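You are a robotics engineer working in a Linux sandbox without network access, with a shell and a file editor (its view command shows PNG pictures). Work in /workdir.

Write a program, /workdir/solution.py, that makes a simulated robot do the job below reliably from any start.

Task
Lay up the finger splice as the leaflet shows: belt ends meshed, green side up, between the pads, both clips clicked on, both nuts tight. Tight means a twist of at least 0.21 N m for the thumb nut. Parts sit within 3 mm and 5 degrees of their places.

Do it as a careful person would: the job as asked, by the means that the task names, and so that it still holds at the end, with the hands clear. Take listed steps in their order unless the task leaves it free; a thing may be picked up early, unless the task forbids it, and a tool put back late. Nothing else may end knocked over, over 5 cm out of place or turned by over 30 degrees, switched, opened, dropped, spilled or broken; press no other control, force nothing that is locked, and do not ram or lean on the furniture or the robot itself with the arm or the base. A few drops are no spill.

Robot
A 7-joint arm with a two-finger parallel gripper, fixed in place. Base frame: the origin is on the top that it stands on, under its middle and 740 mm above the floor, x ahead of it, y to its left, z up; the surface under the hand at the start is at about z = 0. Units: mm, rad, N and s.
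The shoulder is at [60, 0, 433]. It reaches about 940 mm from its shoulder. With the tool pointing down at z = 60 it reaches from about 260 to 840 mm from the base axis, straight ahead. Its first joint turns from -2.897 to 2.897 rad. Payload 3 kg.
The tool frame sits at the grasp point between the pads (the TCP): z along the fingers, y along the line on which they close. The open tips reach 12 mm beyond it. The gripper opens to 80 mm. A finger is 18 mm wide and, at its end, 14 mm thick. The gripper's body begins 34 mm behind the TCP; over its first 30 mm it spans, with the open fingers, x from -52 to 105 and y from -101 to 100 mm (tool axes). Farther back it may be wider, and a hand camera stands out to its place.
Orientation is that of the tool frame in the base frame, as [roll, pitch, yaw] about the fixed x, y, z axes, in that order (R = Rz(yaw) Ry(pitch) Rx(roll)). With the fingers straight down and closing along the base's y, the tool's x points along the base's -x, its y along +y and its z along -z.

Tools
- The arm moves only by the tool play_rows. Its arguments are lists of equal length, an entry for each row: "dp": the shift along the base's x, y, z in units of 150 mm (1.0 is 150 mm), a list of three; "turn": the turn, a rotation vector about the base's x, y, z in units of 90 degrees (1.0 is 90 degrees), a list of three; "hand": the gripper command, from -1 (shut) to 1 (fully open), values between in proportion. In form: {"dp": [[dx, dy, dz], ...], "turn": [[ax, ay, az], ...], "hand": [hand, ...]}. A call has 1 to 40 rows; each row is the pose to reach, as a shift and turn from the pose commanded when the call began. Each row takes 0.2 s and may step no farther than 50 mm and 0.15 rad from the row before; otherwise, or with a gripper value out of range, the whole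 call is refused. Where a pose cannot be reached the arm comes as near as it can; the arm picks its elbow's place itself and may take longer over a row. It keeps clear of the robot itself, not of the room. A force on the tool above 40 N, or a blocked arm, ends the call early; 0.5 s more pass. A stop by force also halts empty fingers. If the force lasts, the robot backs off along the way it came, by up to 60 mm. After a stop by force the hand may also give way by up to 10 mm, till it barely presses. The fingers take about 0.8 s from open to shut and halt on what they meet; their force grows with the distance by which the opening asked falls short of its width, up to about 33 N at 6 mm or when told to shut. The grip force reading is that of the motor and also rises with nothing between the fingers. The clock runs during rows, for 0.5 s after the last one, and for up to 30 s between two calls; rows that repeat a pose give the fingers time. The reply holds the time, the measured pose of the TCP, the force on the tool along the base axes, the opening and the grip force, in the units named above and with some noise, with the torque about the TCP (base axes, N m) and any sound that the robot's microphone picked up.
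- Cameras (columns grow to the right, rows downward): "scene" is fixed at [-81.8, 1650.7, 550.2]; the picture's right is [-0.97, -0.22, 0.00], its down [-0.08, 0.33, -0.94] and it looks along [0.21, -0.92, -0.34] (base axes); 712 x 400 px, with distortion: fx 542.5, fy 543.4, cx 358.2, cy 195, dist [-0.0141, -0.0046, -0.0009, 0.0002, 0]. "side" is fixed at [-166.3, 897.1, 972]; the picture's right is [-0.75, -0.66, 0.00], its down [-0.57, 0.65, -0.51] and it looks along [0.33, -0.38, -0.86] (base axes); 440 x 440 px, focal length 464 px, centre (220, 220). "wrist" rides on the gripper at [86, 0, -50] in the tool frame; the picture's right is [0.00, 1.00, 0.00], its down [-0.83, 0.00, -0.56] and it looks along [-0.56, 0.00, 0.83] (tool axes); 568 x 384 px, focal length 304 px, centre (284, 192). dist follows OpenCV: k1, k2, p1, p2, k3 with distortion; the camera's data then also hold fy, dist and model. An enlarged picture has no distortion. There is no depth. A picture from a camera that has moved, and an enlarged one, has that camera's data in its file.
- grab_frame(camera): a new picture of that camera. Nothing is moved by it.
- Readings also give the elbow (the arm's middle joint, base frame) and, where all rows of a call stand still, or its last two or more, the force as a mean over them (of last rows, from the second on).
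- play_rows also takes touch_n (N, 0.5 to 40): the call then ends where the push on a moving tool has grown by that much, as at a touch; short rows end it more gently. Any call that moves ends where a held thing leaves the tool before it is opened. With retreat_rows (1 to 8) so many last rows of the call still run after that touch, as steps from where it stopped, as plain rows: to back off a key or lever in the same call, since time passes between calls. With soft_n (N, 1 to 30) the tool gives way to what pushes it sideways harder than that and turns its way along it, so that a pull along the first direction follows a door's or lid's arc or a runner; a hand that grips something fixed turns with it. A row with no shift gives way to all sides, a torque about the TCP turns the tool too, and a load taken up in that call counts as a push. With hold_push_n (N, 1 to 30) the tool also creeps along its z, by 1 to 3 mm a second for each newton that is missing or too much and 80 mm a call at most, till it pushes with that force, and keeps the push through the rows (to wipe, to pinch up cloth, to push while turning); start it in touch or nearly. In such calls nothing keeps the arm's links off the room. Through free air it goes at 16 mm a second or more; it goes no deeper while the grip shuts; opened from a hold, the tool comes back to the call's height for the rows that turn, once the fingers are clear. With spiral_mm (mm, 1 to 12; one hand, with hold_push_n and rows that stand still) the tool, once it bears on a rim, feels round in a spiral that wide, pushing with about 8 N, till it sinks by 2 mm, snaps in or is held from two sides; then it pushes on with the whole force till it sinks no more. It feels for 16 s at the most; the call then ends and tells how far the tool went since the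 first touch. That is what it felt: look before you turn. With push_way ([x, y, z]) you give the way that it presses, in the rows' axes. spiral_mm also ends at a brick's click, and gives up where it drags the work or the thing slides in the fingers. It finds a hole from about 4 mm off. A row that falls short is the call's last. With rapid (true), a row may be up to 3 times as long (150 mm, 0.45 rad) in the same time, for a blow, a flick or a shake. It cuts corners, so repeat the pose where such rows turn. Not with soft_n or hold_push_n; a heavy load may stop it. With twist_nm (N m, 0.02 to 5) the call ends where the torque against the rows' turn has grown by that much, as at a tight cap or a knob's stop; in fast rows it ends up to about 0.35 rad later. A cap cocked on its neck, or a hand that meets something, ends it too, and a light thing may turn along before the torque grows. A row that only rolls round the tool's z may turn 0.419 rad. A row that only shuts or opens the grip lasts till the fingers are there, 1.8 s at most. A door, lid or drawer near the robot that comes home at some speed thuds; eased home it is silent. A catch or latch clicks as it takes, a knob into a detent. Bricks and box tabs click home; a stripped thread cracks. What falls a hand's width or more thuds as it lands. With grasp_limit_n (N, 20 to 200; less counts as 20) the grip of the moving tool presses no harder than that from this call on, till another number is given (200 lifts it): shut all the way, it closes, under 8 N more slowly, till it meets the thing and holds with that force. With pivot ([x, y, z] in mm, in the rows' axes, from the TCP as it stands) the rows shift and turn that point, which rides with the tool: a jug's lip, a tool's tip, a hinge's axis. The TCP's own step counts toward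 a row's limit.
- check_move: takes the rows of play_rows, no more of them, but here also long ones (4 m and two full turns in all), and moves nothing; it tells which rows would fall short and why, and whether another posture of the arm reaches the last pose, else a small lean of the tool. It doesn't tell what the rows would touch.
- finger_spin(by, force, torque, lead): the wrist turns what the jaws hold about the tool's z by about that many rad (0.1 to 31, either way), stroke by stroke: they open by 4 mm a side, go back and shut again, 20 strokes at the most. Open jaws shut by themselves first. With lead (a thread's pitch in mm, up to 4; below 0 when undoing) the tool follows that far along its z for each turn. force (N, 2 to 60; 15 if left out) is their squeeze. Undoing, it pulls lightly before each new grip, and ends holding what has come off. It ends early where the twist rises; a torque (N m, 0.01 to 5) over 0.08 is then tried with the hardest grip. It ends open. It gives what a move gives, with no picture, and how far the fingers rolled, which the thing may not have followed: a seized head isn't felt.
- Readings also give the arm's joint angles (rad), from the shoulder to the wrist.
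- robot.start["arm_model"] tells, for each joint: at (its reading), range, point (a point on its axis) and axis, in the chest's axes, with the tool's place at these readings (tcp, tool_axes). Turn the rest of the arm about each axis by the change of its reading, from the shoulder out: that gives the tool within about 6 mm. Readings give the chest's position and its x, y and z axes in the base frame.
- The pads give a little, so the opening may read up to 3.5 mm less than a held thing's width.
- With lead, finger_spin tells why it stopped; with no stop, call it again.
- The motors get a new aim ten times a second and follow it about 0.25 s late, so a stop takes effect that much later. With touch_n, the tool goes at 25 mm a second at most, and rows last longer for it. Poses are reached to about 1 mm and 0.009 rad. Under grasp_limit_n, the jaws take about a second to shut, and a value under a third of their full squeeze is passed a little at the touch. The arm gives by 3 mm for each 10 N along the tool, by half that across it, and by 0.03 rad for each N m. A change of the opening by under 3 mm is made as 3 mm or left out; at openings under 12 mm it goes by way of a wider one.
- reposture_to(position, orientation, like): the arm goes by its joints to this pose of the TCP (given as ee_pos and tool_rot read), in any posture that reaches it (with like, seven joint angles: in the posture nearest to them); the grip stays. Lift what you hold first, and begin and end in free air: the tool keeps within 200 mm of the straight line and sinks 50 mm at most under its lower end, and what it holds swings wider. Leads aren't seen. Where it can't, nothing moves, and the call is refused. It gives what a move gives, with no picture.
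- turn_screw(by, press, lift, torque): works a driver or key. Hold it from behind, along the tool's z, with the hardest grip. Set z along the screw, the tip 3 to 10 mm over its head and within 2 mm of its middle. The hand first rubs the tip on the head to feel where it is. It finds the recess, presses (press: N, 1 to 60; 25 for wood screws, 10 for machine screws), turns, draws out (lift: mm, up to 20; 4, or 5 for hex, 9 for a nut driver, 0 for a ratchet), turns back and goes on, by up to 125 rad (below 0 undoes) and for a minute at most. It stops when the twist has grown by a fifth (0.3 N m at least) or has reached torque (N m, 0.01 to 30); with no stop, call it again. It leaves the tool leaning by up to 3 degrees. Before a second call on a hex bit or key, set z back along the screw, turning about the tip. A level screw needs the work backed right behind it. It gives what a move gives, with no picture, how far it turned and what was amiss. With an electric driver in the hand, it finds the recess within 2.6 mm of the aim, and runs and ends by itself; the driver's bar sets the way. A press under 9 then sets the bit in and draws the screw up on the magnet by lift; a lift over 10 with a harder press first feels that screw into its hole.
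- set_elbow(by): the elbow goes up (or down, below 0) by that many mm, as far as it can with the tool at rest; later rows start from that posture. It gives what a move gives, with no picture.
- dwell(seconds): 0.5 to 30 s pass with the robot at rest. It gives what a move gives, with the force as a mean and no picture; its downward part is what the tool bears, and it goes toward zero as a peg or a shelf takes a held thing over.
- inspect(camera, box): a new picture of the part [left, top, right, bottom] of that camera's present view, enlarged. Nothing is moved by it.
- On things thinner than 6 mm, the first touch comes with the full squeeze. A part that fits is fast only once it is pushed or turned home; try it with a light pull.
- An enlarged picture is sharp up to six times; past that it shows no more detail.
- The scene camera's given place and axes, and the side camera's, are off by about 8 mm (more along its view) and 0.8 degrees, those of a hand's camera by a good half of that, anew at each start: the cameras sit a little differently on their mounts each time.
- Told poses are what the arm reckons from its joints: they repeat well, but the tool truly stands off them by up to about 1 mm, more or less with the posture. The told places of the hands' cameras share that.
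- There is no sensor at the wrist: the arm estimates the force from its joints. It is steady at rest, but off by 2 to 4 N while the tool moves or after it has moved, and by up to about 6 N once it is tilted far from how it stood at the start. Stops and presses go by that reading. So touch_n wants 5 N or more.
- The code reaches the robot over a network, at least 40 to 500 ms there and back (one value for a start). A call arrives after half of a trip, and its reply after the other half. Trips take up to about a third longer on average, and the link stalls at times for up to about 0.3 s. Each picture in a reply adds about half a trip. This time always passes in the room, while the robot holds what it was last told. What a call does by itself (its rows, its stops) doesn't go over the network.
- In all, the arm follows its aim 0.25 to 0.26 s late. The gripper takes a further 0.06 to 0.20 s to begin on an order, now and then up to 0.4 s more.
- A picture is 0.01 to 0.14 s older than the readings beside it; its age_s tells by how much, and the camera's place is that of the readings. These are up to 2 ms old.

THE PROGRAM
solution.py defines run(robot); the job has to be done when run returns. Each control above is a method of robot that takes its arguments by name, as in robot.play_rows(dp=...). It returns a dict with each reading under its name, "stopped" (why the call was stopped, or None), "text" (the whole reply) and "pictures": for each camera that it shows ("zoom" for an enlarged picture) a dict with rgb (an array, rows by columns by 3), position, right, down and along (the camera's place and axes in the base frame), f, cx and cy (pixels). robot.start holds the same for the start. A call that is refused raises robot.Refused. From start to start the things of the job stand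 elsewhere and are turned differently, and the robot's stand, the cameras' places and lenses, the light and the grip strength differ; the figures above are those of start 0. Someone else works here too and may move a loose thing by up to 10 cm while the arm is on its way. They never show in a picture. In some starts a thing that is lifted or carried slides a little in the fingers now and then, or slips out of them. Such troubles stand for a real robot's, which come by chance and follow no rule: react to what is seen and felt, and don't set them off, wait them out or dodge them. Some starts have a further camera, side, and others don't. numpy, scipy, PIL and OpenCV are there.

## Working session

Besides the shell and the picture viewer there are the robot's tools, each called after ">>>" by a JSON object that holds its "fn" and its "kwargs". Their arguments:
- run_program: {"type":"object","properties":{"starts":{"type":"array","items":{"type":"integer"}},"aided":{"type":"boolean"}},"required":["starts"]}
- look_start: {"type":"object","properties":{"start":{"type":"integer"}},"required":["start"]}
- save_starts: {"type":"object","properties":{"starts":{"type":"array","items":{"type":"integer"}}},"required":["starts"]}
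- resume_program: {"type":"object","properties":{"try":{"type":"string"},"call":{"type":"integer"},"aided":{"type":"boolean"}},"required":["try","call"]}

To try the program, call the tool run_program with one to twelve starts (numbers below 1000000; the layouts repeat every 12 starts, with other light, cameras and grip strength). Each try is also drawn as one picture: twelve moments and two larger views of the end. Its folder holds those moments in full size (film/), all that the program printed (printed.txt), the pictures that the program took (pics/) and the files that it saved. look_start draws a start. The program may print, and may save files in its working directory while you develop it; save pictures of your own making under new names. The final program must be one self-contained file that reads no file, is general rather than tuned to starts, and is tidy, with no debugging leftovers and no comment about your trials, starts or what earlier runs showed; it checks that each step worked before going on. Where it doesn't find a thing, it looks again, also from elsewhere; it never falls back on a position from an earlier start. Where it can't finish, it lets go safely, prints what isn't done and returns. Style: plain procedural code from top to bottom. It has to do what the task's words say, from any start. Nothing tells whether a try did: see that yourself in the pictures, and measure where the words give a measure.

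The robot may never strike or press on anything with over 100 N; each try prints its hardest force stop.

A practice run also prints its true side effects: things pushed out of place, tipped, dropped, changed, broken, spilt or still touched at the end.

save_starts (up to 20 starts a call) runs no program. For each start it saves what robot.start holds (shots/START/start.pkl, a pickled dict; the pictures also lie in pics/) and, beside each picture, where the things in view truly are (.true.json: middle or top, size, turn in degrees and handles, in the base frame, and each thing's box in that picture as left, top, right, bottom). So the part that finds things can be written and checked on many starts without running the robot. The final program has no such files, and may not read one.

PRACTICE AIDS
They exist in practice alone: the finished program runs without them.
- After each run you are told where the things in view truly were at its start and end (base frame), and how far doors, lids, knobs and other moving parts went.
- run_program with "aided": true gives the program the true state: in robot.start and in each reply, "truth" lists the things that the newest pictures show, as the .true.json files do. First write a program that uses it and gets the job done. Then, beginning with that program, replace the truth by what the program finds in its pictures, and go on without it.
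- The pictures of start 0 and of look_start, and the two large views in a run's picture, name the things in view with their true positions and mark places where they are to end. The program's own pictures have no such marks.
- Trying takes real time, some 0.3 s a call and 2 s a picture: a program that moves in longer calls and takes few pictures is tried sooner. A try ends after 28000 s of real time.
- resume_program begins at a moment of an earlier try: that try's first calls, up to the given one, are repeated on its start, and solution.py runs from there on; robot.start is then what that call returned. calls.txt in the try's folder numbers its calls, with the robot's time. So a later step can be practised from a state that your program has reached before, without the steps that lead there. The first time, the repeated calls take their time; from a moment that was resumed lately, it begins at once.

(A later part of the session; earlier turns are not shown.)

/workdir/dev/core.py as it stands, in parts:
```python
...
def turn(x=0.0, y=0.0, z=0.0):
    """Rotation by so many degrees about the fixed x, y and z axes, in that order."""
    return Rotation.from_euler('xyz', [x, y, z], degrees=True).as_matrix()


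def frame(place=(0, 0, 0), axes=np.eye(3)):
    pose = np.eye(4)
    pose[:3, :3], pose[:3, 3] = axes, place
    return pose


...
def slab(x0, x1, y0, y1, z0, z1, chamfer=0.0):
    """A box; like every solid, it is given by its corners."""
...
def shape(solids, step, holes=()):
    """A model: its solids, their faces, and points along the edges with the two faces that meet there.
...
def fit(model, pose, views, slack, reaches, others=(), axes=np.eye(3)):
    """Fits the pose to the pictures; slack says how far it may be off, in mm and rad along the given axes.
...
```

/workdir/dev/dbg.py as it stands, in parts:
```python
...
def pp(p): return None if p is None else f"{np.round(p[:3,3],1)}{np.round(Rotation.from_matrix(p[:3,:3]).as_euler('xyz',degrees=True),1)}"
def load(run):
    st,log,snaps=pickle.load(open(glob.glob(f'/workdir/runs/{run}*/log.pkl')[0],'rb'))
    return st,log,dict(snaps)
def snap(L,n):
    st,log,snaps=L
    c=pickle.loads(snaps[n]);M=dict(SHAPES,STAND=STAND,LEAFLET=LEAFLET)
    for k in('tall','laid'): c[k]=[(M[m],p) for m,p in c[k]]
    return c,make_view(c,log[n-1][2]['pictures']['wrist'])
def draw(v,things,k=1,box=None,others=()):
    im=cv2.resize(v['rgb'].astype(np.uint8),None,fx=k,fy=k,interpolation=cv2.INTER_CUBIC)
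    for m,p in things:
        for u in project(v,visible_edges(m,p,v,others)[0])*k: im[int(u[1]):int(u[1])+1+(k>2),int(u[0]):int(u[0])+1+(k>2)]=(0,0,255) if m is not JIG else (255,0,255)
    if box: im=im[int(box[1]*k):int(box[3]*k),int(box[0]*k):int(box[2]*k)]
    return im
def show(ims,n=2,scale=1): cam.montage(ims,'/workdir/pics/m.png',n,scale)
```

```bash
cd /workdir; cat src/b_vision.py
```

```text
# ---------------------------------------------------------------- pictures

def make_view(cell, picture):
    """A wrist picture with all that is needed to measure in it."""
    rgb = picture['rgb'].astype(np.float32)
    light = cv2.GaussianBlur((rgb / 255) ** 2.2, (0, 0), 0.8)
    return dict(rgb=rgb, light=light, soft=255 * light ** 0.23, f=picture['f'],
                centre=np.array([picture['cx'], picture['cy']], float), tool=cell['tool'],
                pose=cell['tool'] @ cell['mount'], opening=round(cell['opening']))


def project(view, points):
    local = carry(inv(view['pose']), points)
    return view['centre'] + view['f'] * local[..., :2] / np.maximum(local[..., 2:], 1.0)


def on_level(view, pixel, height):
    """Where the ray through a pixel meets the level of that height."""
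    ray = view['pose'][:3, :3] @ np.r_[(pixel - view['centre']) / view['f'], 1]
    return view['pose'][:3, 3] + ray * (height - view['pose'][2, 3]) / min(ray[2], -1e-3)


def pixel_size(view, point):
    """How many mm a pixel spans at that point."""
    return norm(point - view['pose'][:3, 3]) / view['f']


def in_picture(view, pixels, border=3):
    return ((pixels > border) & (pixels < np.array(view['rgb'].shape[1::-1]) - border)).all(-1)


def sample(image, pixels):
    pixels = (pixels - 0.5).astype(np.float32)
    return cv2.remap(image, pixels[..., 0], pixels[..., 1], cv2.INTER_LINEAR, borderMode=cv2.BORDER_REPLICATE)


def silhouette(view, solids, pose):
    """The pixels that these solids cover; what of them lies behind the camera is cut off."""
    mask = np.zeros(view['rgb'].shape[:2], np.uint8)
    for solid in solids:
        corners = carry(pose, solid)
        depth = (corners - view['pose'][:3, 3]) @ view['pose'][:3, 2] - 15
        front, behind = np.nonzero(depth > 0)[0], np.nonzero(depth <= 0)[0]
        cuts = [(corners[i] * depth[j] - corners[j] * depth[i]) / (depth[j] - depth[i]) for i in front for j in behind]
        if len(front):
            pixels = project(view, np.vstack([corners[front]] + cuts)) - 0.5
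            cv2.fillConvexPoly(mask, cv2.convexHull(np.int32(pixels * 16)), 1, shift=4)
    return mask


def hidden(faces, points, eye, grow):
    """Which points these solids, grown by so much, hide from the eye."""
    result = np.zeros(len(points), bool)
    for planes in faces:
        rate = (eye - points) @ planes[:, :3].T
        share = (grow - points @ planes[:, :3].T - planes[:, 3]) / np.where(np.abs(rate) < 1e-9, 1e-9, rate)
        result |= np.where(rate < 0, share, 0).max(1).clip(0) < np.where(rate >= 0, share, 1).min(1)
    return result


# ---------------------------------------------------------------- fitting a model to the edges in pictures

def visible_edges(model, pose, view, others):
    """The model's outline and sharp edges in this view, as points and tangents in the base frame."""
    eye = view['pose'][:3, 3]
    local_eye = carry(inv(pose), eye)
    facing = np.einsum('nkj,nj->nk', model['normals'], local_eye - model['points']) > 0
    sharp = (model['normals'][:, 0] * model['normals'][:, 1]).sum(1) < 0.6
    points = carry(pose, model['points'])
    showing = (facing[:, 0] != facing[:, 1]) | (facing[:, 0] & sharp)
    keep = np.nonzero(showing & in_picture(view, project(view, points)))[0]
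    keep = keep[~hidden(model['faces'], model['points'][keep], local_eye, -0.05)]
    blockers = [(hand_shape(view['opening'])['faces'][:4], view['tool'], 2.5)]
    for faces, place, grow in blockers + [(other['faces'], place, -0.3) for other, place in others]:
        keep = keep[~hidden(faces, carry(inv(place), points[keep]), carry(inv(place), eye), grow)]
    return points[keep], model['tangents'][keep] @ pose[:3, :3].T


def edge_pixels(view, points, tangents):
    """Edge points in the picture, with the directions along and across the edge."""
    pixels = project(view, points)
    along = project(view, points + tangents) - pixels
    along /= np.maximum(norm(along, axis=1, keepdims=True), 1e-9)
    return pixels, along, along[:, ::-1] * (-1, 1)


def scan(model, pose, view, span, others=()):
    """The pose shifted, by up to so many mm each way, to where its edges best lie on the picture's."""
    points, tangents = visible_edges(model, pose, view, others)
    if len(points) < 12:
        return pose
    points, tangents = points[::1 + len(points) // 500], tangents[::1 + len(points) // 500]
    across = edge_pixels(view, points, tangents)[2]
    sideways = np.linspace(-span, span, 25)
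    shifts = np.array(list(itertools.product(sideways, sideways, sideways[::4]))) @ view['pose'][:3, :3].T
    slopes = np.dstack(np.gradient(cv2.GaussianBlur(view['soft'].mean(2), (0, 0), 0.7))[::-1])
    merit = np.sqrt(np.abs((sample(slopes, project(view, points + shifts[:, None])) * across).sum(2))).mean(1)
    return frame(shifts[merit.argmax()]) @ pose


def match_edges(view, points, tangents, reach):
    """Looks across each edge point, so many pixels far, for the edge in the picture.

    Gives the directions across, how far off the edge was found, and its strength.
    """
    pixels, along, across = edge_pixels(view, points, tangents)
    steps = np.arange(-reach - 1, reach + 1.01, 0.5)
    line = pixels[:, None] + across[:, None] * steps[:, None]
    light = sum(sample(view['light'], line + along[:, None] * side) for side in (-1.5, 0, 1.5)) / 3
    contrast, slope = (norm(profile[:, 2:] - profile[:, :-2], axis=2) for profile in (255 * light ** 0.23, light))
    here = contrast[:, 1:-1]
    peaks = (here >= contrast[:, :-2]) & (here > contrast[:, 2:])
    merit = peaks * np.sqrt(here) * np.exp(-1.4 * (steps[2:-2] / reach) ** 2)
    rows, best = np.arange(len(points)), merit.argmax(1)
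    found, strength = merit[rows, best] > 0, here[rows, best]
    # The lens blurs the light itself, so an edge lies where that is steepest rather than the tone.
    near = np.clip(best[:, None] + np.arange(-1, 4), 1, slope.shape[1] - 2)
    best = near[rows, slope[rows[:, None], near].argmax(1)]
    before, here, after = (slope[rows, best + k] for k in (-1, 0, 1))
    fine = np.clip(0.25 * (before - after) / np.minimum(before - 2 * here + after, -1e-9), -0.3, 0.3)
    return across, found * (steps[1:-1][best] + fine), found * strength


def fit(model, pose, views, slack, reaches, others=(), axes=np.eye(3)):
    """Fits the pose to the pictures; slack says how far it may be off, in mm and rad along the given axes.

    Gives the pose and the share of the visible edge points that the pictures bear out.
    """
    scaled = np.kron(np.eye(2), axes) / np.array(slack, float)
    guess, weight, support = pose, scaled @ scaled.T, 0.0
    for reach in reaches:
        rows = []
        for view in views:
            points, tangents = visible_edges(model, pose, view, others)
            if len(points):
                across, miss, strength = match_edges(view, points, tangents, reach)
                local = carry(inv(view['pose']), points)
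                pull = np.c_[across, -(across * local[:, :2]).sum(1) / local[:, 2]] * view['f'] / local[:, 2:]
                pull = pull @ view['pose'][:3, :3].T
                rows.append(np.c_[pull, np.cross(points - pose[:3, 3], pull), miss, strength])
        if sum(map(len, rows)) < 12:
            return pose, 0.0
        rows = np.concatenate(rows)
        effect, miss, strength = rows[:, :6], rows[:, 6], rows[:, 7]
        step = np.zeros(6)
        for _ in range(5):
            trust = np.clip((strength - 1.5) / 10, 0, 1) / (1 + ((miss - effect @ step) / (0.3 * reach)) ** 2) / reach
            step = np.linalg.solve(effect.T @ (effect * trust[:, None]) + weight,
                                   effect.T @ (miss * trust) - weight @ offset(pose, guess))
        pose = nudge(pose, step)
        support = np.mean((np.abs(miss - effect @ step) < 0.9) & (strength > 3))
    return pose, support


# ---------------------------------------------------------------- finding the jig and the leaflet

def bench_colour(views):
    """The white of the bench, with the tint of those of its pixels that are not overexposed."""
    pixels = np.concatenate([view['rgb'][:280].reshape(-1, 3) for view in views])
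    peaks = pixels.max(1)
    level = np.percentile(peaks, 92)
    tint = np.median(pixels[(peaks > 0.85 * min(level, 245)) & (peaks <= min(level, 245))], axis=0)
    return tint * level / tint.max()


def find_jig(views):
    """The dark foot with its two bright beds, matched in each view as if seen from straight above."""
    x, y = np.meshgrid(np.arange(-300, 1000, 4.0), np.arange(-900, 900, 4.0))
    grid = np.stack([x, y, np.full_like(x, 18)], -1)
    patch = np.stack(np.meshgrid(np.arange(-200, 201, 4.0), np.arange(-200, 201, 4.0)), -1)
    best, best_support = None, 0.45
    for view in views:
        pixels = project(view, grid)
        plan = np.where(in_picture(view, pixels), sample(view['soft'].mean(2), pixels), np.float32(170))
        guesses = []
        for yaw in range(0, 180, 4):
            u, v = np.abs(patch @ turn(z=yaw)[:2, :2]).transpose(2, 0, 1)
            foot, beds = (u < 175) & (v < 66), (u > 46) & (u < 145) & (v < 14)
            dark, bright = foot & ~beds, (u < 190) & (v < 85) & ~foot | beds
            merit = cv2.matchTemplate(plan, np.float32(bright / bright.sum() - dark / dark.sum()), cv2.TM_CCORR)
            row, column = np.unravel_index(merit.argmax(), merit.shape)
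            guesses.append((merit.max(), x[row, column] + 200, y[row, column] + 200, yaw))
        _, x0, y0, yaw = max(guesses)
        pose = frame((x0, y0, 0), turn(z=bearing((x0, y0)) + wrap(2 * (yaw - bearing((x0, y0)))) / 2))
        slack = (20, 20, 10, 0.01, 0.01, 0.1)
        pose, _ = fit(JIG_FOOT, pose, [view], slack, (6, 4, 3))
        pose, support = fit(JIG, pose, [view], slack, (2, 2))
        support *= in_picture(view, project(view, carry(pose, JIG_FOOT['points']))).mean()
        if support > best_support:
            best, best_support = pose, support
    return best


def find_leaflet(cell, views):
    """The cream, printed panel that stands beside the jig and faces it."""
    u, v = np.meshgrid(np.linspace(-200, 200, 15), np.linspace(0.03, 0.97, 11))
    face = np.stack([u, 92 - 156 * v, 265 * v], -1).reshape(-1, 3)
    places = itertools.product((0, 180), range(-300, 301, 20), range(200, 421, 15), (-12, -6, 0, 6, 12))
    poses = [cell['jig'] @ frame(axes=turn(z=side)) @ frame((along, -away, 0), turn(z=skew))
             for side, along, away, skew in places]
    points = np.array([carry(pose, face) for pose in poses])
    merit = 0
    for view in views:
        colour = cv2.blur(view['rgb'], (5, 5)) / cell['white'] + 0.01
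        warmth = np.log(colour[..., 0] / colour[..., 2])
        strokes = cv2.morphologyEx(view['soft'].mean(2), cv2.MORPH_BLACKHAT, np.ones((5, 5))) > 12
        printed = cv2.blur(np.float32(strokes), (15, 15))
        panel = 0.5 * ((warmth > 0.02) & (warmth < 0.2)) + 0.7 * (printed > 0.03) - 0.45
        pixels = project(view, points)
        merit = merit + (sample(np.float32(panel), pixels) * in_picture(view, pixels)).sum(1)
    if merit.max() < 15:
        return None
    return fit(LEAFLET, poses[merit.argmax()], views, (20, 20, 0.2, 0.001, 0.001, 0.1), (10, 6, 4, 3))[0]


# ---------------------------------------------------------------- finding the loose parts

# The range of hue and the range of saturation in which each kind of part shows.
COLOURS = {'pad': (-12, 22, 0.42, 1), 'belt': (125, 160, 0.3, 1), 'upturned belt': (25, 60, 0.1, 0.35),
           'clip': (42, 62, 0.42, 1), 'nut': (35, 45, 0.42, 1)}

# The ways a part may lie: its turn about x and y, the height of its middle, and the yaws that look different.
LIES = {
    'pad': [(0, 0, 5, 180), (90, 0, 20, 180)],
    'belt': [(0, 0, 16.5, 360), (0, 0, 2.5, 360)],
    'upturned belt': [(180, 0, 2.5, 360)],
    'clip': [(0, 0, 14.5, 180), (0, 90, 9, 360), (0, 180, 14.5, 180)],
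    'nut': [(0, 0, 9, 1), (0, 180, 9, 1), (0, 90, 15, 360)],
}


def underside(kind, pose):
    return carry(pose, SHAPES[kind]['corners'])[:, 2].min()


def levelled(kind, pose):
    """The pose of a part if it settled on its nearest side, as low as it reaches now."""
    upright = 2 if 'belt' in kind else np.abs(pose[2, :3]).argmax()
    settle = Rotation.align_vectors([(0, 0, 1)], [pose[:3, upright] * np.copysign(1, pose[2, upright])])[0]
    level = nudge(pose, np.r_[0, 0, 0, settle.as_rotvec()])
    return raised(level, underside(kind, pose) - underside(kind, level))


def fit_anyhow(kind, pose, views, others):
    """Fits a part that may lie tilted. A slight tilt hardly shows, so it counts as level where that fits as well."""
    model = SHAPES[kind]
    pose, support = fit(model, pose, views, (8, 8, 8, 0.2, 0.2, 0.2), (8, 6, 4, 3, 2, 2), others)
    level, level_support = fit(model, levelled(kind, pose), views, (3, 3, 3, 0.001, 0.001, 0.05), (3, 2, 2), others)
    tilt = norm(offset(level, pose)[3:5])
    return (level, level_support) if level_support > support - 0.05 + 0.3 * tilt else (pose, support)


def colour_mask(cell, view, kind):
    hue, saturation, value = cv2.split(cv2.cvtColor(np.float32(view['rgb'] / cell['white']), cv2.COLOR_RGB2HSV))
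    first, last, palest, richest = COLOURS[kind]
    # The floor is dark green too, so a belt in shade is only told where the jig is behind it.
    darkest = 0.38 - 0.26 * silhouette(view, JIG_FOOT['solids'], cell['jig']) if kind == 'belt' else 0.38
    return ((hue - first) % 360 < last - first) & (saturation > palest) & (saturation <= richest) & (value > darkest)


def open_pixels(cell, view, kind):
    """Where a loose part could show: not behind fingers, stand or leaflet, nor on a laid part of like colour."""
    alike = [SHAPES[other] for other in (('clip', 'nut') if kind in ('clip', 'nut') else (kind,))]
    covered = np.zeros(view['rgb'].shape[:2], np.uint8)
    for model, pose in cell['laid']:
        covered[silhouette(view, model['solids'], pose) > 0] = any(model is other for other in alike)
    covered |= silhouette(view, hand_shape(view['opening'])['solids'][:4], view['tool'])
    for model, pose in cell['tall']:
        covered |= silhouette(view, model['solids'], pose)
    return cv2.dilate(covered, np.ones((5, 5))) == 0


def likeness(cell, view, kind, pose, free):
    """How well the picture's colours agree with the part's silhouette, and how much of the part is in sight."""
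    model = SHAPES[kind]
    pixels = project(view, carry(pose, model['points']))
    in_sight = (in_picture(view, pixels) & (sample(np.float32(free), pixels[None])[0] > 0.5)).mean()
    outline = (silhouette(view, model['solids'], pose) > 0) & free
    around = (cv2.dilate(np.uint8(outline), np.ones((13, 13))) > 0) & free & ~outline
    colour = view['rgb'] / cell['white']
    floor = (colour.max(2) < 0.42) & (silhouette(view, JIG['solids'], cell['jig']) == 0)
    farther = (cv2.dilate(np.uint8(outline), np.ones((25, 25))) > 0) & free & ~outline & ~around
    if outline.sum() < 20 or (floor & farther).sum() > 0.4 * farther.sum():
        return 0.0, in_sight
    if kind == 'plate':
        steel = colour[outline]
        return np.mean((np.ptp(steel, axis=1) < 0.12) & (steel[:, 2] > np.maximum(0.33, steel[:, 0] - 0.05))), in_sight
    coloured = colour_mask(cell, view, kind)
    return (outline & coloured).sum() / (outline.sum() + (around & coloured).sum()), in_sight


def patches(view, kind, colour):
    """The patches of colour that are about as large as this kind of part, as (middle, mask); the largest first."""
    closed = cv2.morphologyEx(np.uint8(colour), cv2.MORPH_CLOSE, np.ones((3, 3)))
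    _, labels, stats, centres = cv2.connectedComponentsWithStats(closed)
    result = []
    for label in 1 + np.argsort(-stats[1:, cv2.CC_STAT_AREA]):
        point = on_level(view, centres[label] + 0.5, 10)
        share = stats[label, cv2.CC_STAT_AREA] * (pixel_size(view, point) / SHAPES[kind]['radius']) ** 2
        if 0.25 < share < 6 and norm(point[:2]) < 1050:
            result.append((centres[label] + 0.5, np.uint8(labels == label)))
    return result


def blob_guesses(view, kind, evidence, pixel):
    """For each way to lie, the poses whose silhouettes best explain the colour around this pixel.

    They are matched in a small picture as the camera would take it looking straight down.
    """
    model, eye, middle = SHAPES[kind], view['pose'][:3, 3], on_level(view, pixel, 10)
    zoom = 36 / model['radius']
    small = dict(rgb=np.zeros((100, 100)), f=zoom * (eye[2] - 10), pose=frame(eye, turn(x=180)), centre=0)
    small['centre'] = 50 - project(small, middle)
    x, y = np.meshgrid((np.arange(160) - 79.5) / zoom, (79.5 - np.arange(160)) / zoom)
    grid = project(view, middle + np.stack([x, y, 0 * x], -1))
    patch = sample(evidence, grid) * in_picture(view, grid, 0)
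    guesses = []
    for roll, pitch, height, span in LIES[kind]:
        trials = []
        for yaw in range(0, span, 4 if 'belt' in kind else 10):
            pose = frame(on_level(view, pixel, height), turn(roll, pitch, yaw))
            merit = cv2.matchTemplate(patch, np.float32(silhouette(small, model['solids'], pose)), cv2.TM_CCORR)
            row, column = np.unravel_index(merit.argmax(), merit.shape)
            shift = np.array([column - 30, 30 - row, 0]) * (eye[2] - height) / small['f']
            trials.append((merit.max(), yaw, frame(shift) @ pose))
        first = max(trials)
        guesses += [first] + sorted(trial for trial in trials if abs(wrap(trial[1] - first[1])) > 135)[-1:]
    best = max(guess[0] for guess in guesses)
    return [pose for merit, _, pose in guesses if merit > 0.8 * best]


def shows_colour(view, kind, pose):
    """Whether the part turns a face of its kind's colour to the camera; only a belt's two faces differ."""
    return 'belt' not in kind or (carry(inv(pose), view['pose'][:3, 3])[2] > 0) == (kind == 'belt')


def tumbled_guesses(cell, views, kind):
    """Poses, tilted any way and at any height, that fit the largest patch of the part's colour in each view."""
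    points = SHAPES[kind]['points'][::1 + len(SHAPES[kind]['points']) // 200]
    clues = []
    for view in views:
        colour = colour_mask(cell, view, kind)
        for _, patch in patches(view, kind, colour & open_pixels(cell, view, kind))[:1]:
            outline = cv2.findContours(patch, cv2.RETR_EXTERNAL, cv2.CHAIN_APPROX_NONE)[0][0][:, 0] + 0.5
            outside = cv2.distanceTransform(np.uint8(~colour), cv2.DIST_L2, 5)
            clues.append((view, outline[::1 + len(outline) // 60], outside))
    if len(clues) < 2:
        return []

    def misfit(step, start):
        errors = []
        for view, outline, outside in clues:
            pixels = project(view, carry(nudge(start, step), points))
            errors += [map_coordinates(outside, pixels.T[::-1] - 0.5, output=float, order=1, mode='nearest'),
                       norm(outline[:, None] - pixels, axis=2).min(1)]
        return np.concatenate(errors)

    middles = np.array([[on_level(view, outline.mean(0), level) for view, outline, _ in clues]
                        for level in range(5, 90, 5)])
    middle = middles[np.ptp(middles, axis=1).sum(1).argmin()].mean(0)
    fits, on_edge = [], [(90, 0, 20, 360), (-90, 0, 20, 360)] if 'belt' in kind else []
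    for roll, pitch, _, span in LIES[kind] + on_edge:
        for yaw in range(0, span, 45):
            start = frame(middle, turn(roll, pitch, yaw))
            result = least_squares(misfit, np.zeros(6), args=(start,), x_scale=(1, 1, 1, 0.03, 0.03, 0.03),
                                   loss='soft_l1', max_nfev=40)
            fits.append((result.cost, nudge(start, result.x)))
    poses = [pose for _, pose in sorted(fits, key=lambda pair: pair[0])]
    return [pose for pose in poses if all(shows_colour(view, kind, pose) for view in views)][:5]


def plate_guesses(view, free, levels):
    """Poses of the plate from pairs of dark holes that, at these heights, lie as far apart as its own."""
    grey = view['soft'].mean(2)
    width = int(24 * view['f'] / view['pose'][2, 3]) | 1
    darkness = grey / cv2.morphologyEx(grey + 1, cv2.MORPH_CLOSE, np.ones((width, width)))
    holes = []
    for limit in (0.72, 0.85):
        _, _, stats, centres = cv2.connectedComponentsWithStats(np.uint8((darkness < limit) & free))
        for (area, pixel), level in itertools.product(zip(stats[1:, cv2.CC_STAT_AREA], centres[1:] + 0.5), levels):
            point = on_level(view, pixel, level)
            size = area * pixel_size(view, point) ** 2
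            holes += [point] if 20 < size < 220 and all(norm(point - hole) > 3 for hole in holes) else []
    tops = [frame((a + b) / 2, turn(x=np.degrees(np.arcsin((b - a)[2] / norm(a - b))), z=bearing(a - b) + 90))
            for a, b in itertools.combinations(holes, 2) if abs(norm(a - b) - 96) < 8]
    return [top @ frame((0, 0, -6)) for top in tops]


def is_possible(cell, kind, pose):
    """Whether a part could rest so: not sunk into the bench or the jig, and not in mid air."""
    part, height = (SHAPES[kind], pose), underside(kind, pose)
    borne = height < 20 or any(gap(part, thing) < 6 for thing in fixtures(cell))
    return borne and height > -3 and gap(part, (JIG_FOOT, cell['jig'])) > -3.5


def spot_parts(cell, view, kind, expected=()):
    """The parts of one kind that a view shows lying on the bench, as (quality, pose), the best first."""
    free = open_pixels(cell, view, kind)
    if kind == 'plate':
        guesses = [pose for pose in plate_guesses(view, free, [12])
                   if gap((SHAPES[kind], pose), (JIG_FOOT, cell['jig'])) > -5]
    else:
        colour = colour_mask(cell, view, kind) & free
        guesses = [pose for middle, patch in patches(view, kind, colour)
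                   for pose in blob_guesses(view, kind, np.float32(patch) + colour - free, middle)]
    found = []
    for pose in guesses + list(expected):
        reaches = [max(2, round(reach / pixel_size(view, pose[:3, 3]))) for reach in (5, 3, 2, 1)]
        pose, support = fit(SHAPES[kind], pose, [view], (20, 20, 0.3, 0.004, 0.004, 0.3), reaches, fixtures(cell))
        agreement, in_sight = likeness(cell, view, kind, pose, free)
        if agreement > 0.6 and in_sight > 0.4 and (kind != 'plate' or support > 0.68):
            usual = pose[2, 2] > 0.9 and (kind != 'belt' or pose[2, 3] > 10)
            found.append((agreement + 0.5 * support + 0.2 * in_sight + 0.05 * usual, pose))
    return distinct(kind, found)


def spot_anyhow(cell, views, kind, guesses):
    """The pose of one more part of this kind than is known, however it lies and on the jig too; or None."""
    scene = dict(cell, laid=cell['laid'] + [(SHAPES[part['kind']], part['pose']) for part in cell['loose']])
    frees = [open_pixels(scene, view, kind) for view in views]
    guesses = guesses + [pose for view in views for _, pose in spot_parts(scene, view, kind)]
    if kind == 'plate':
        guesses += [pose for view, free in zip(views, frees) for pose in plate_guesses(view, free, range(12, 90, 12))]
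        guesses.sort(key=lambda pose: -fit(SHAPES[kind], pose, views, (8, 8, 8, 0.2, 0.2, 0.2), (8, 5, 3))[1])
        guesses = [pose @ frame(axes=turn(y=roll)) for pose in guesses[:8] for roll in (0, -20, 20)]
    else:
        guesses += tumbled_guesses(scene, views, kind)
    best, best_quality = None, 1.05
    for pose in guesses:
        pose, support = fit_anyhow(kind, pose, views, fixtures(scene))
        likenesses = [likeness(scene, view, kind, pose, free) for view, free in zip(views, frees)]
        agreement, in_sight = np.mean(likenesses, axis=0)
        borne_out = support > (0.62 if kind == 'plate' else 0.45) and in_sight > 0.3
        if support + agreement > best_quality and borne_out and is_possible(cell, kind, pose):
            best, best_quality = pose, support + agreement
    return best


def distinct(kind, found):
    """Of sightings (quality, pose) at one place only the best, and the best of all first."""
    result = []
    for quality, pose in sorted(found, key=lambda sighting: -sighting[0]):
        level = [carry(inv(other), [np.r_[pose[:2, 3], other[2, 3]]]) for _, other in result]
        if all(distance(SHAPES[kind]['faces'], point)[0] > 8 for point in level):
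            result.append((quality, pose))
    return result


def fixtures(cell):
    """All that stays where it is, as (model, pose)."""
    return [(JIG, cell['jig'])] + cell['tall'] + cell['laid']
```

>>> {"fn": "save_starts", "kwargs": {"starts": [0,1,2,3,4,5,6,7,8,9,10,11,13,14,15,16,17,18,19,20]}}

```text
shots/0: start.pkl, pics/000_scene.true.json, pics/000_wrist.true.json, pics/000_side.true.json
shots/1: start.pkl, pics/000_scene.true.json, pics/000_wrist.true.json, pics/000_side.true.json
shots/2: start.pkl, pics/000_scene.true.json, pics/000_wrist.true.json, pics/000_side.true.json
shots/3: start.pkl, pics/000_scene.true.json, pics/000_wrist.true.json, pics/000_side.true.json
shots/4: start.pkl, pics/000_scene.true.json, pics/000_wrist.true.json, pics/000_side.true.json
shots/5: start.pkl, pics/000_scene.true.json, pics/000_wrist.true.json, pics/000_side.true.json
shots/6: start.pkl, pics/000_scene.true.json, pics/000_wrist.true.json, pics/000_side.true.json
shots/7: start.pkl, pics/000_scene.true.json, pics/000_wrist.true.json, pics/000_side.true.json
shots/8: start.pkl, pics/000_scene.true.json, pics/000_wrist.true.json, pics/000_side.true.json
shots/9: start.pkl, pics/000_scene.true.json, pics/000_wrist.true.json, pics/000_side.true.json
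shots/10: start.pkl, pics/000_scene.true.json, pics/000_wrist.true.json, pics/000_side.true.json
shots/11: start.pkl, pics/000_scene.true.json, pics/000_wrist.true.json, pics/000_side.true.json
shots/13: start.pkl, pics/000_scene.true.json, pics/000_wrist.true.json, pics/000_side.true.json
shots/14: start.pkl, pics/000_scene.true.json, pics/000_wrist.true.json, pics/000_side.true.json
shots/15: start.pkl, pics/000_scene.true.json, pics/000_wrist.true.json, pics/000_side.true.json
shots/16: start.pkl, pics/000_scene.true.json, pics/000_wrist.true.json, pics/000_side.true.json
shots/17: start.pkl, pics/000_scene.true.json, pics/000_wrist.true.json, pics/000_side.true.json
shots/18: start.pkl, pics/000_scene.true.json, pics/000_wrist.true.json, pics/000_side.true.json
shots/19: start.pkl, pics/000_scene.true.json, pics/000_wrist.true.json, pics/000_side.true.json
shots/20: start.pkl, pics/000_scene.true.json, pics/000_wrist.true.json, pics/000_side.true.json
```

```bash
cd /workdir; python3 - <<'E'
import json,glob,numpy as np
np.set_printoptions(precision=1,suppress=True)
for s in range(0,21):
    T={}
    for f in sorted(glob.glob(f'/workdir/shots/{s}/**/*.true.json',recursive=True)):
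        d=json.load(open(f))
        L=d if isinstance(d,list) else d.get('things',d)
        for t in L:
            T[(t.get('name'),tuple(t.get('middle',())))]=t
    r=[t for k,t in T.items() if 'rest' in k[0]]; b=[t for k,t in T.items() if 'belt end' in k[0]]
    if s==0: print(r,b)
    if r:
        r=r[0]; tk=[k for k in r if 'turn' in k][0]; a=np.radians(r[tk])
        print(s,r.get('size'),[ (np.array([[np.cos(a),np.sin(a)],[-np.sin(a),np.cos(a)]])@(np.array(t['middle'])-r['middle'])[:2], round(t[tk]-r[tk],1)) for t in b])
E
```

```text
[] [{'name': 'fingered belt end', 'centre': [176.0, 763.0, 17.0], 'size': [158.0, 40.0, 5.0], 'yaw': -51.0, 'tilt': 0, 'foot_top_z': [14.0, 19.0]}]Traceback (most recent call last):
  File "<stdin>", line 13, in <module>
IndexError: list index out of range
```

```bash
cd /workdir; python3 - <<'E'
import json,glob,numpy as np
np.set_printoptions(precision=1,suppress=True)
for s in range(0,21):
    T={}
    for f in sorted(glob.glob(f'/workdir/shots/{s}/**/*.true.json',recursive=True)):
        d=json.load(open(f))
        L=d if isinstance(d,list) else d.get('things',d)
        for t in L:
            T[(t.get('name'),tuple(t.get('centre',())))]=t
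    r=[t for k,t in T.items() if 'rest' in k[0]]; b=[t for k,t in T.items() if 'belt end' in k[0]]
    if r:
        r=r[0]; tk='yaw'; a=np.radians(r[tk])
        print(s,r.get('size'),[ (np.array([[np.cos(a),np.sin(a)],[-np.sin(a),np.cos(a)]])@(np.array(t['centre'])-r['centre'])[:2], round(t[tk]-r[tk],1)) for t in b])
    elif len(b)==2:
        r=b[0]; a=np.radians(r['yaw']); print(s,'no rest', np.array([[np.cos(a),np.sin(a)],[-np.sin(a),np.cos(a)]])@(np.array(b[1]['centre'])-r['centre'])[:2], b[1]['yaw']-r['yaw'])
E
grep -h "survey" runs/066*/trace.txt | grep -o "belt\[[^]]*\]\[[^]]*\]" | paste - - | cut -c1-160
```

```text
0 no rest [ 0.1 73.2] 0.0
1 no rest [ 0.7 73.8] 0.0
2 no rest [ 0.1 73.6] 0.0
3 no rest [-0.7 73.9] 0.0
4 [104.0, 130.0, 14.0] [(array([  8.7, -37.2]), 0.0), (array([ 9.4, 37.1]), 0.0)]
5 [104.0, 130.0, 14.0] [(array([  8.9, -37.1]), 0.0), (array([ 8.8, 37.6]), 0.0)]
6 no rest [ 0.6 74.2] 0.0
7 no rest [-0.1 74. ] 0.0
8 no rest [-0.5 73.7] 0.0
9 no rest [-0.7 74.1] 0.0
10 [104.0, 130.0, 14.0] [(array([  8.8, -36.3]), 0.0), (array([ 8.7, 37.2]), 0.0)]
11 no rest [ 0.1 74.1] 0.0
13 no rest [ 0.7 73.8] 0.0
14 no rest [ 0.1 73.6] 0.0
15 no rest [ 0.8 74. ] 0.0
16 no rest [ 0.7 74.3] 0.0
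17 [104.0, 130.0, 14.0] [(array([  8.9, -37.1]), 0.0), (array([ 8.8, 37.6]), 0.0)]
18 no rest [ 0.6 74.2] 0.0
19 [104.0, 130.0, 14.0] [(array([  9.5, -36.9]), 0.0), (array([ 9.4, 37.1]), 0.0)]
20 no rest [-0.5 73.7] 0.0
belt[ 758.1 -103.8   16.5][  -0.     0.  -145.5]	belt[ 797.7 -166.8   16.5][  -0.    -0.  -145.5]
belt[615.9 545.4  16.5][  -0.     0.  -102.3]	belt[688.5 527.5  16.5][  -0.    -0.  -102.5]
belt[630.1 290.7  16.5][   0.    0. -154.]	belt[598.5 357.2  16.5][   0.   -0. -154.]
belt[ 754.7 -261.2   16.5][ -0.   -0.  176.7]	belt[ 757.9 -186.5   16.5][ -0.   -0.1 176.4]
belt[117.6 719.3  16.5][  0.   -0.1 -51.2]	belt[176.4 765.2  16.5][ -0.    0.  -51.5]
belt[ 754.3 -260.1   16.5][ -0.   -0.  176.7]	belt[ 756.3 -185.2   16.5][ -0.   -0.1 176.5]
belt[652.5 429.5  16.5][  -0.    -0.  -124.3]	belt[590.5 469.   16.5][  -0.    -0.  -124.3]
belt[621.4 431.5  16.5][   0.     0.  -120.7]	belt[557.8 470.2  16.5][   0.     0.  -120.4]
belt[626.9 268.4  16.5][  -0.    -0.  -146.8]	belt[586.5 330.2  16.5][  -0.     0.  -146.6]
belt[117.9 717.1  16.5][  0.   -0.1 -51.2]	belt[175.7 761.7  16.5][  0.   -0.  -51.4]
belt[200.2 758.6  16.5][  -0.    -0.  -109.2]	belt[130.3 783.1  16.5][  -0.    -0.  -109.5]
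belt[ 757.6 -104.    16.5][  -0.    -0.  -145.5]	belt[ 811.2 -155.    16.5][-0.  -0.  33.5]
```

```bash
cd /workdir; cat > /tmp/t1.py <<'E'
import sys; sys.path.insert(0,'/workdir/dev')
from dbg import *
L=load('071_start1307')
ims=[]
REST=shape([slab(x-6,x+6,-65,65,0,14) for x in (-46,46)],4)
P=frame((771,-227,0),turn(z=176))
V=[snap(L,n)[1] for n in (149,151,154)]
P,s=fit(REST,P,V,(3,3,.1,.001,.001,.03),(5,3,2,2)); print(pp(P),s)
for v in V[1:]:
    ims.append(draw(v,[(REST,P)],3,box=(300,0,568,330)))
show(ims[:4],2)
E
python3 /tmp/t1.py
```

```text
[ 771.4 -222.7   -0. ][ -0.   -0.  173.3] 0.20035149384885764
```

View /workdir/pics/m.png

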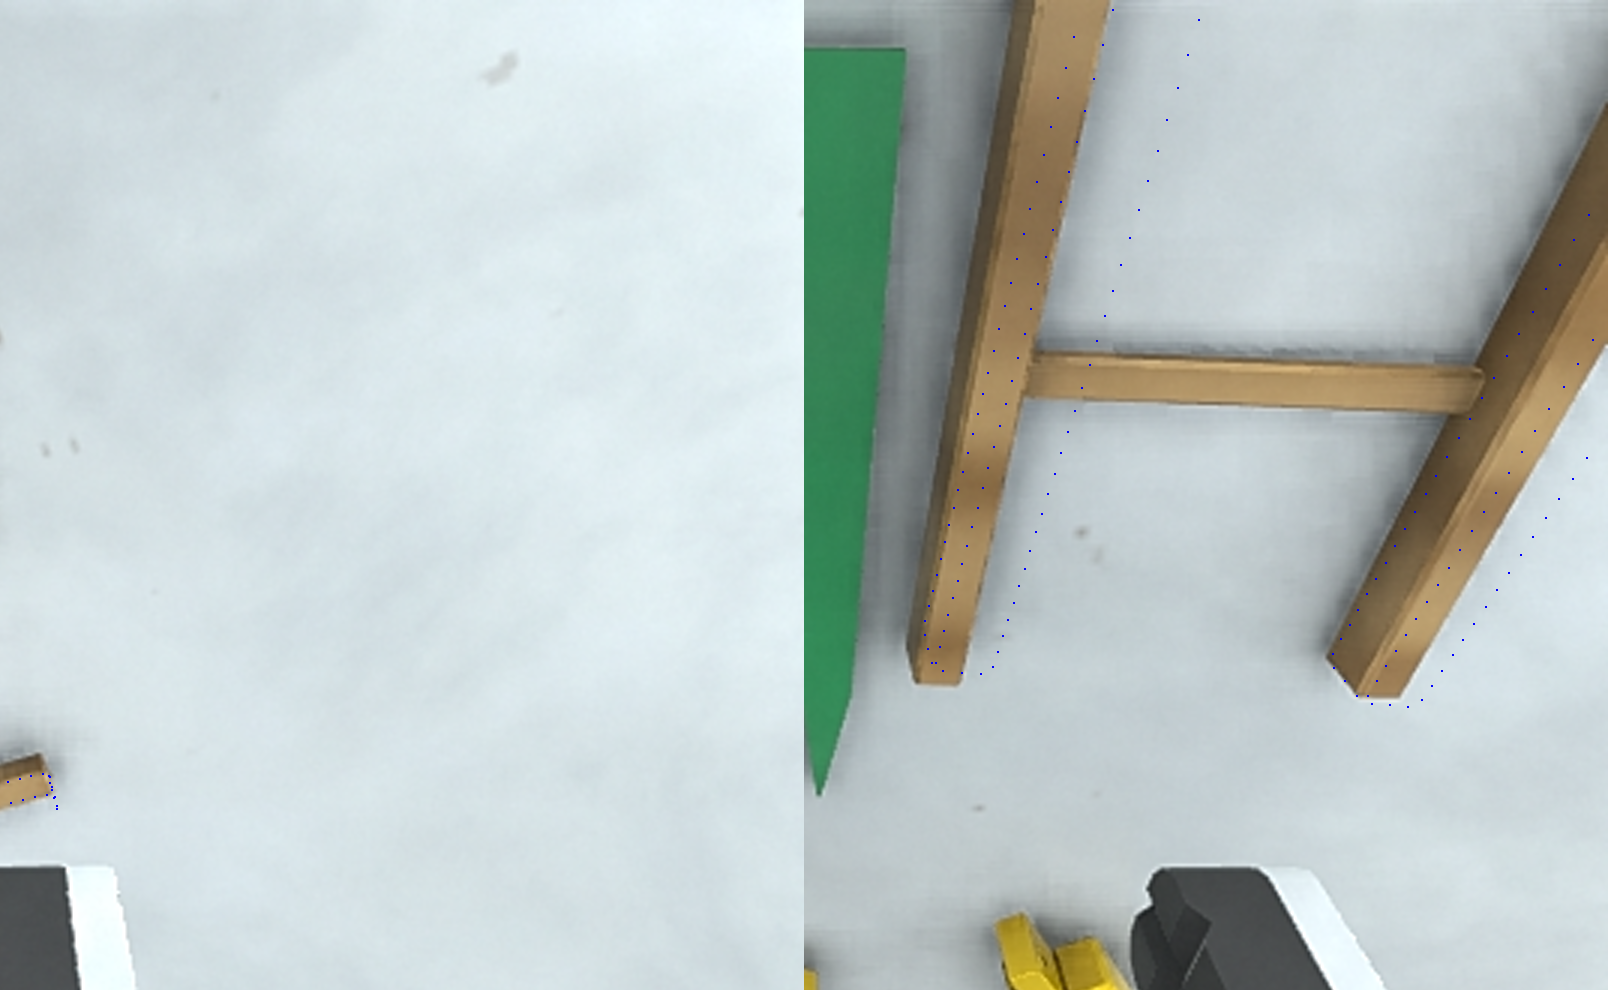

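```bash
cd /workdir; cat > /tmp/t1.py <<'E'
import sys; sys.path.insert(0,'/workdir/dev')
from dbg import *
L=load('071_start1307')
V=[snap(L,n)[1] for n in (149,151,154)]
for w in (4,5,6,7):
    REST=shape([slab(x-w,x+w,-65,65,0,14) for x in (w-52,52-w)],4)
    P=frame((765,-225,0),turn(z=177))
    P,s=fit(REST,P,V,(3,3,.1,.001,.001,.03),(5,3,2,2)); print(w,pp(P),s)
E
python3 /tmp/t1.py
```

```text
4 [ 764.4 -224.4   -0.1][ -0.   -0.  176.8] 0.43500866551126516
5 [ 764.5 -224.3   -0. ][ -0.    0.  176.8] 0.7418244406196214
6 [ 764.7 -224.4   -0. ][ -0.    0.  176.8] 0.454242928452579
7 [ 764.5 -224.4   -0. ][  0.   -0.  176.9] 0.466996699669967
```

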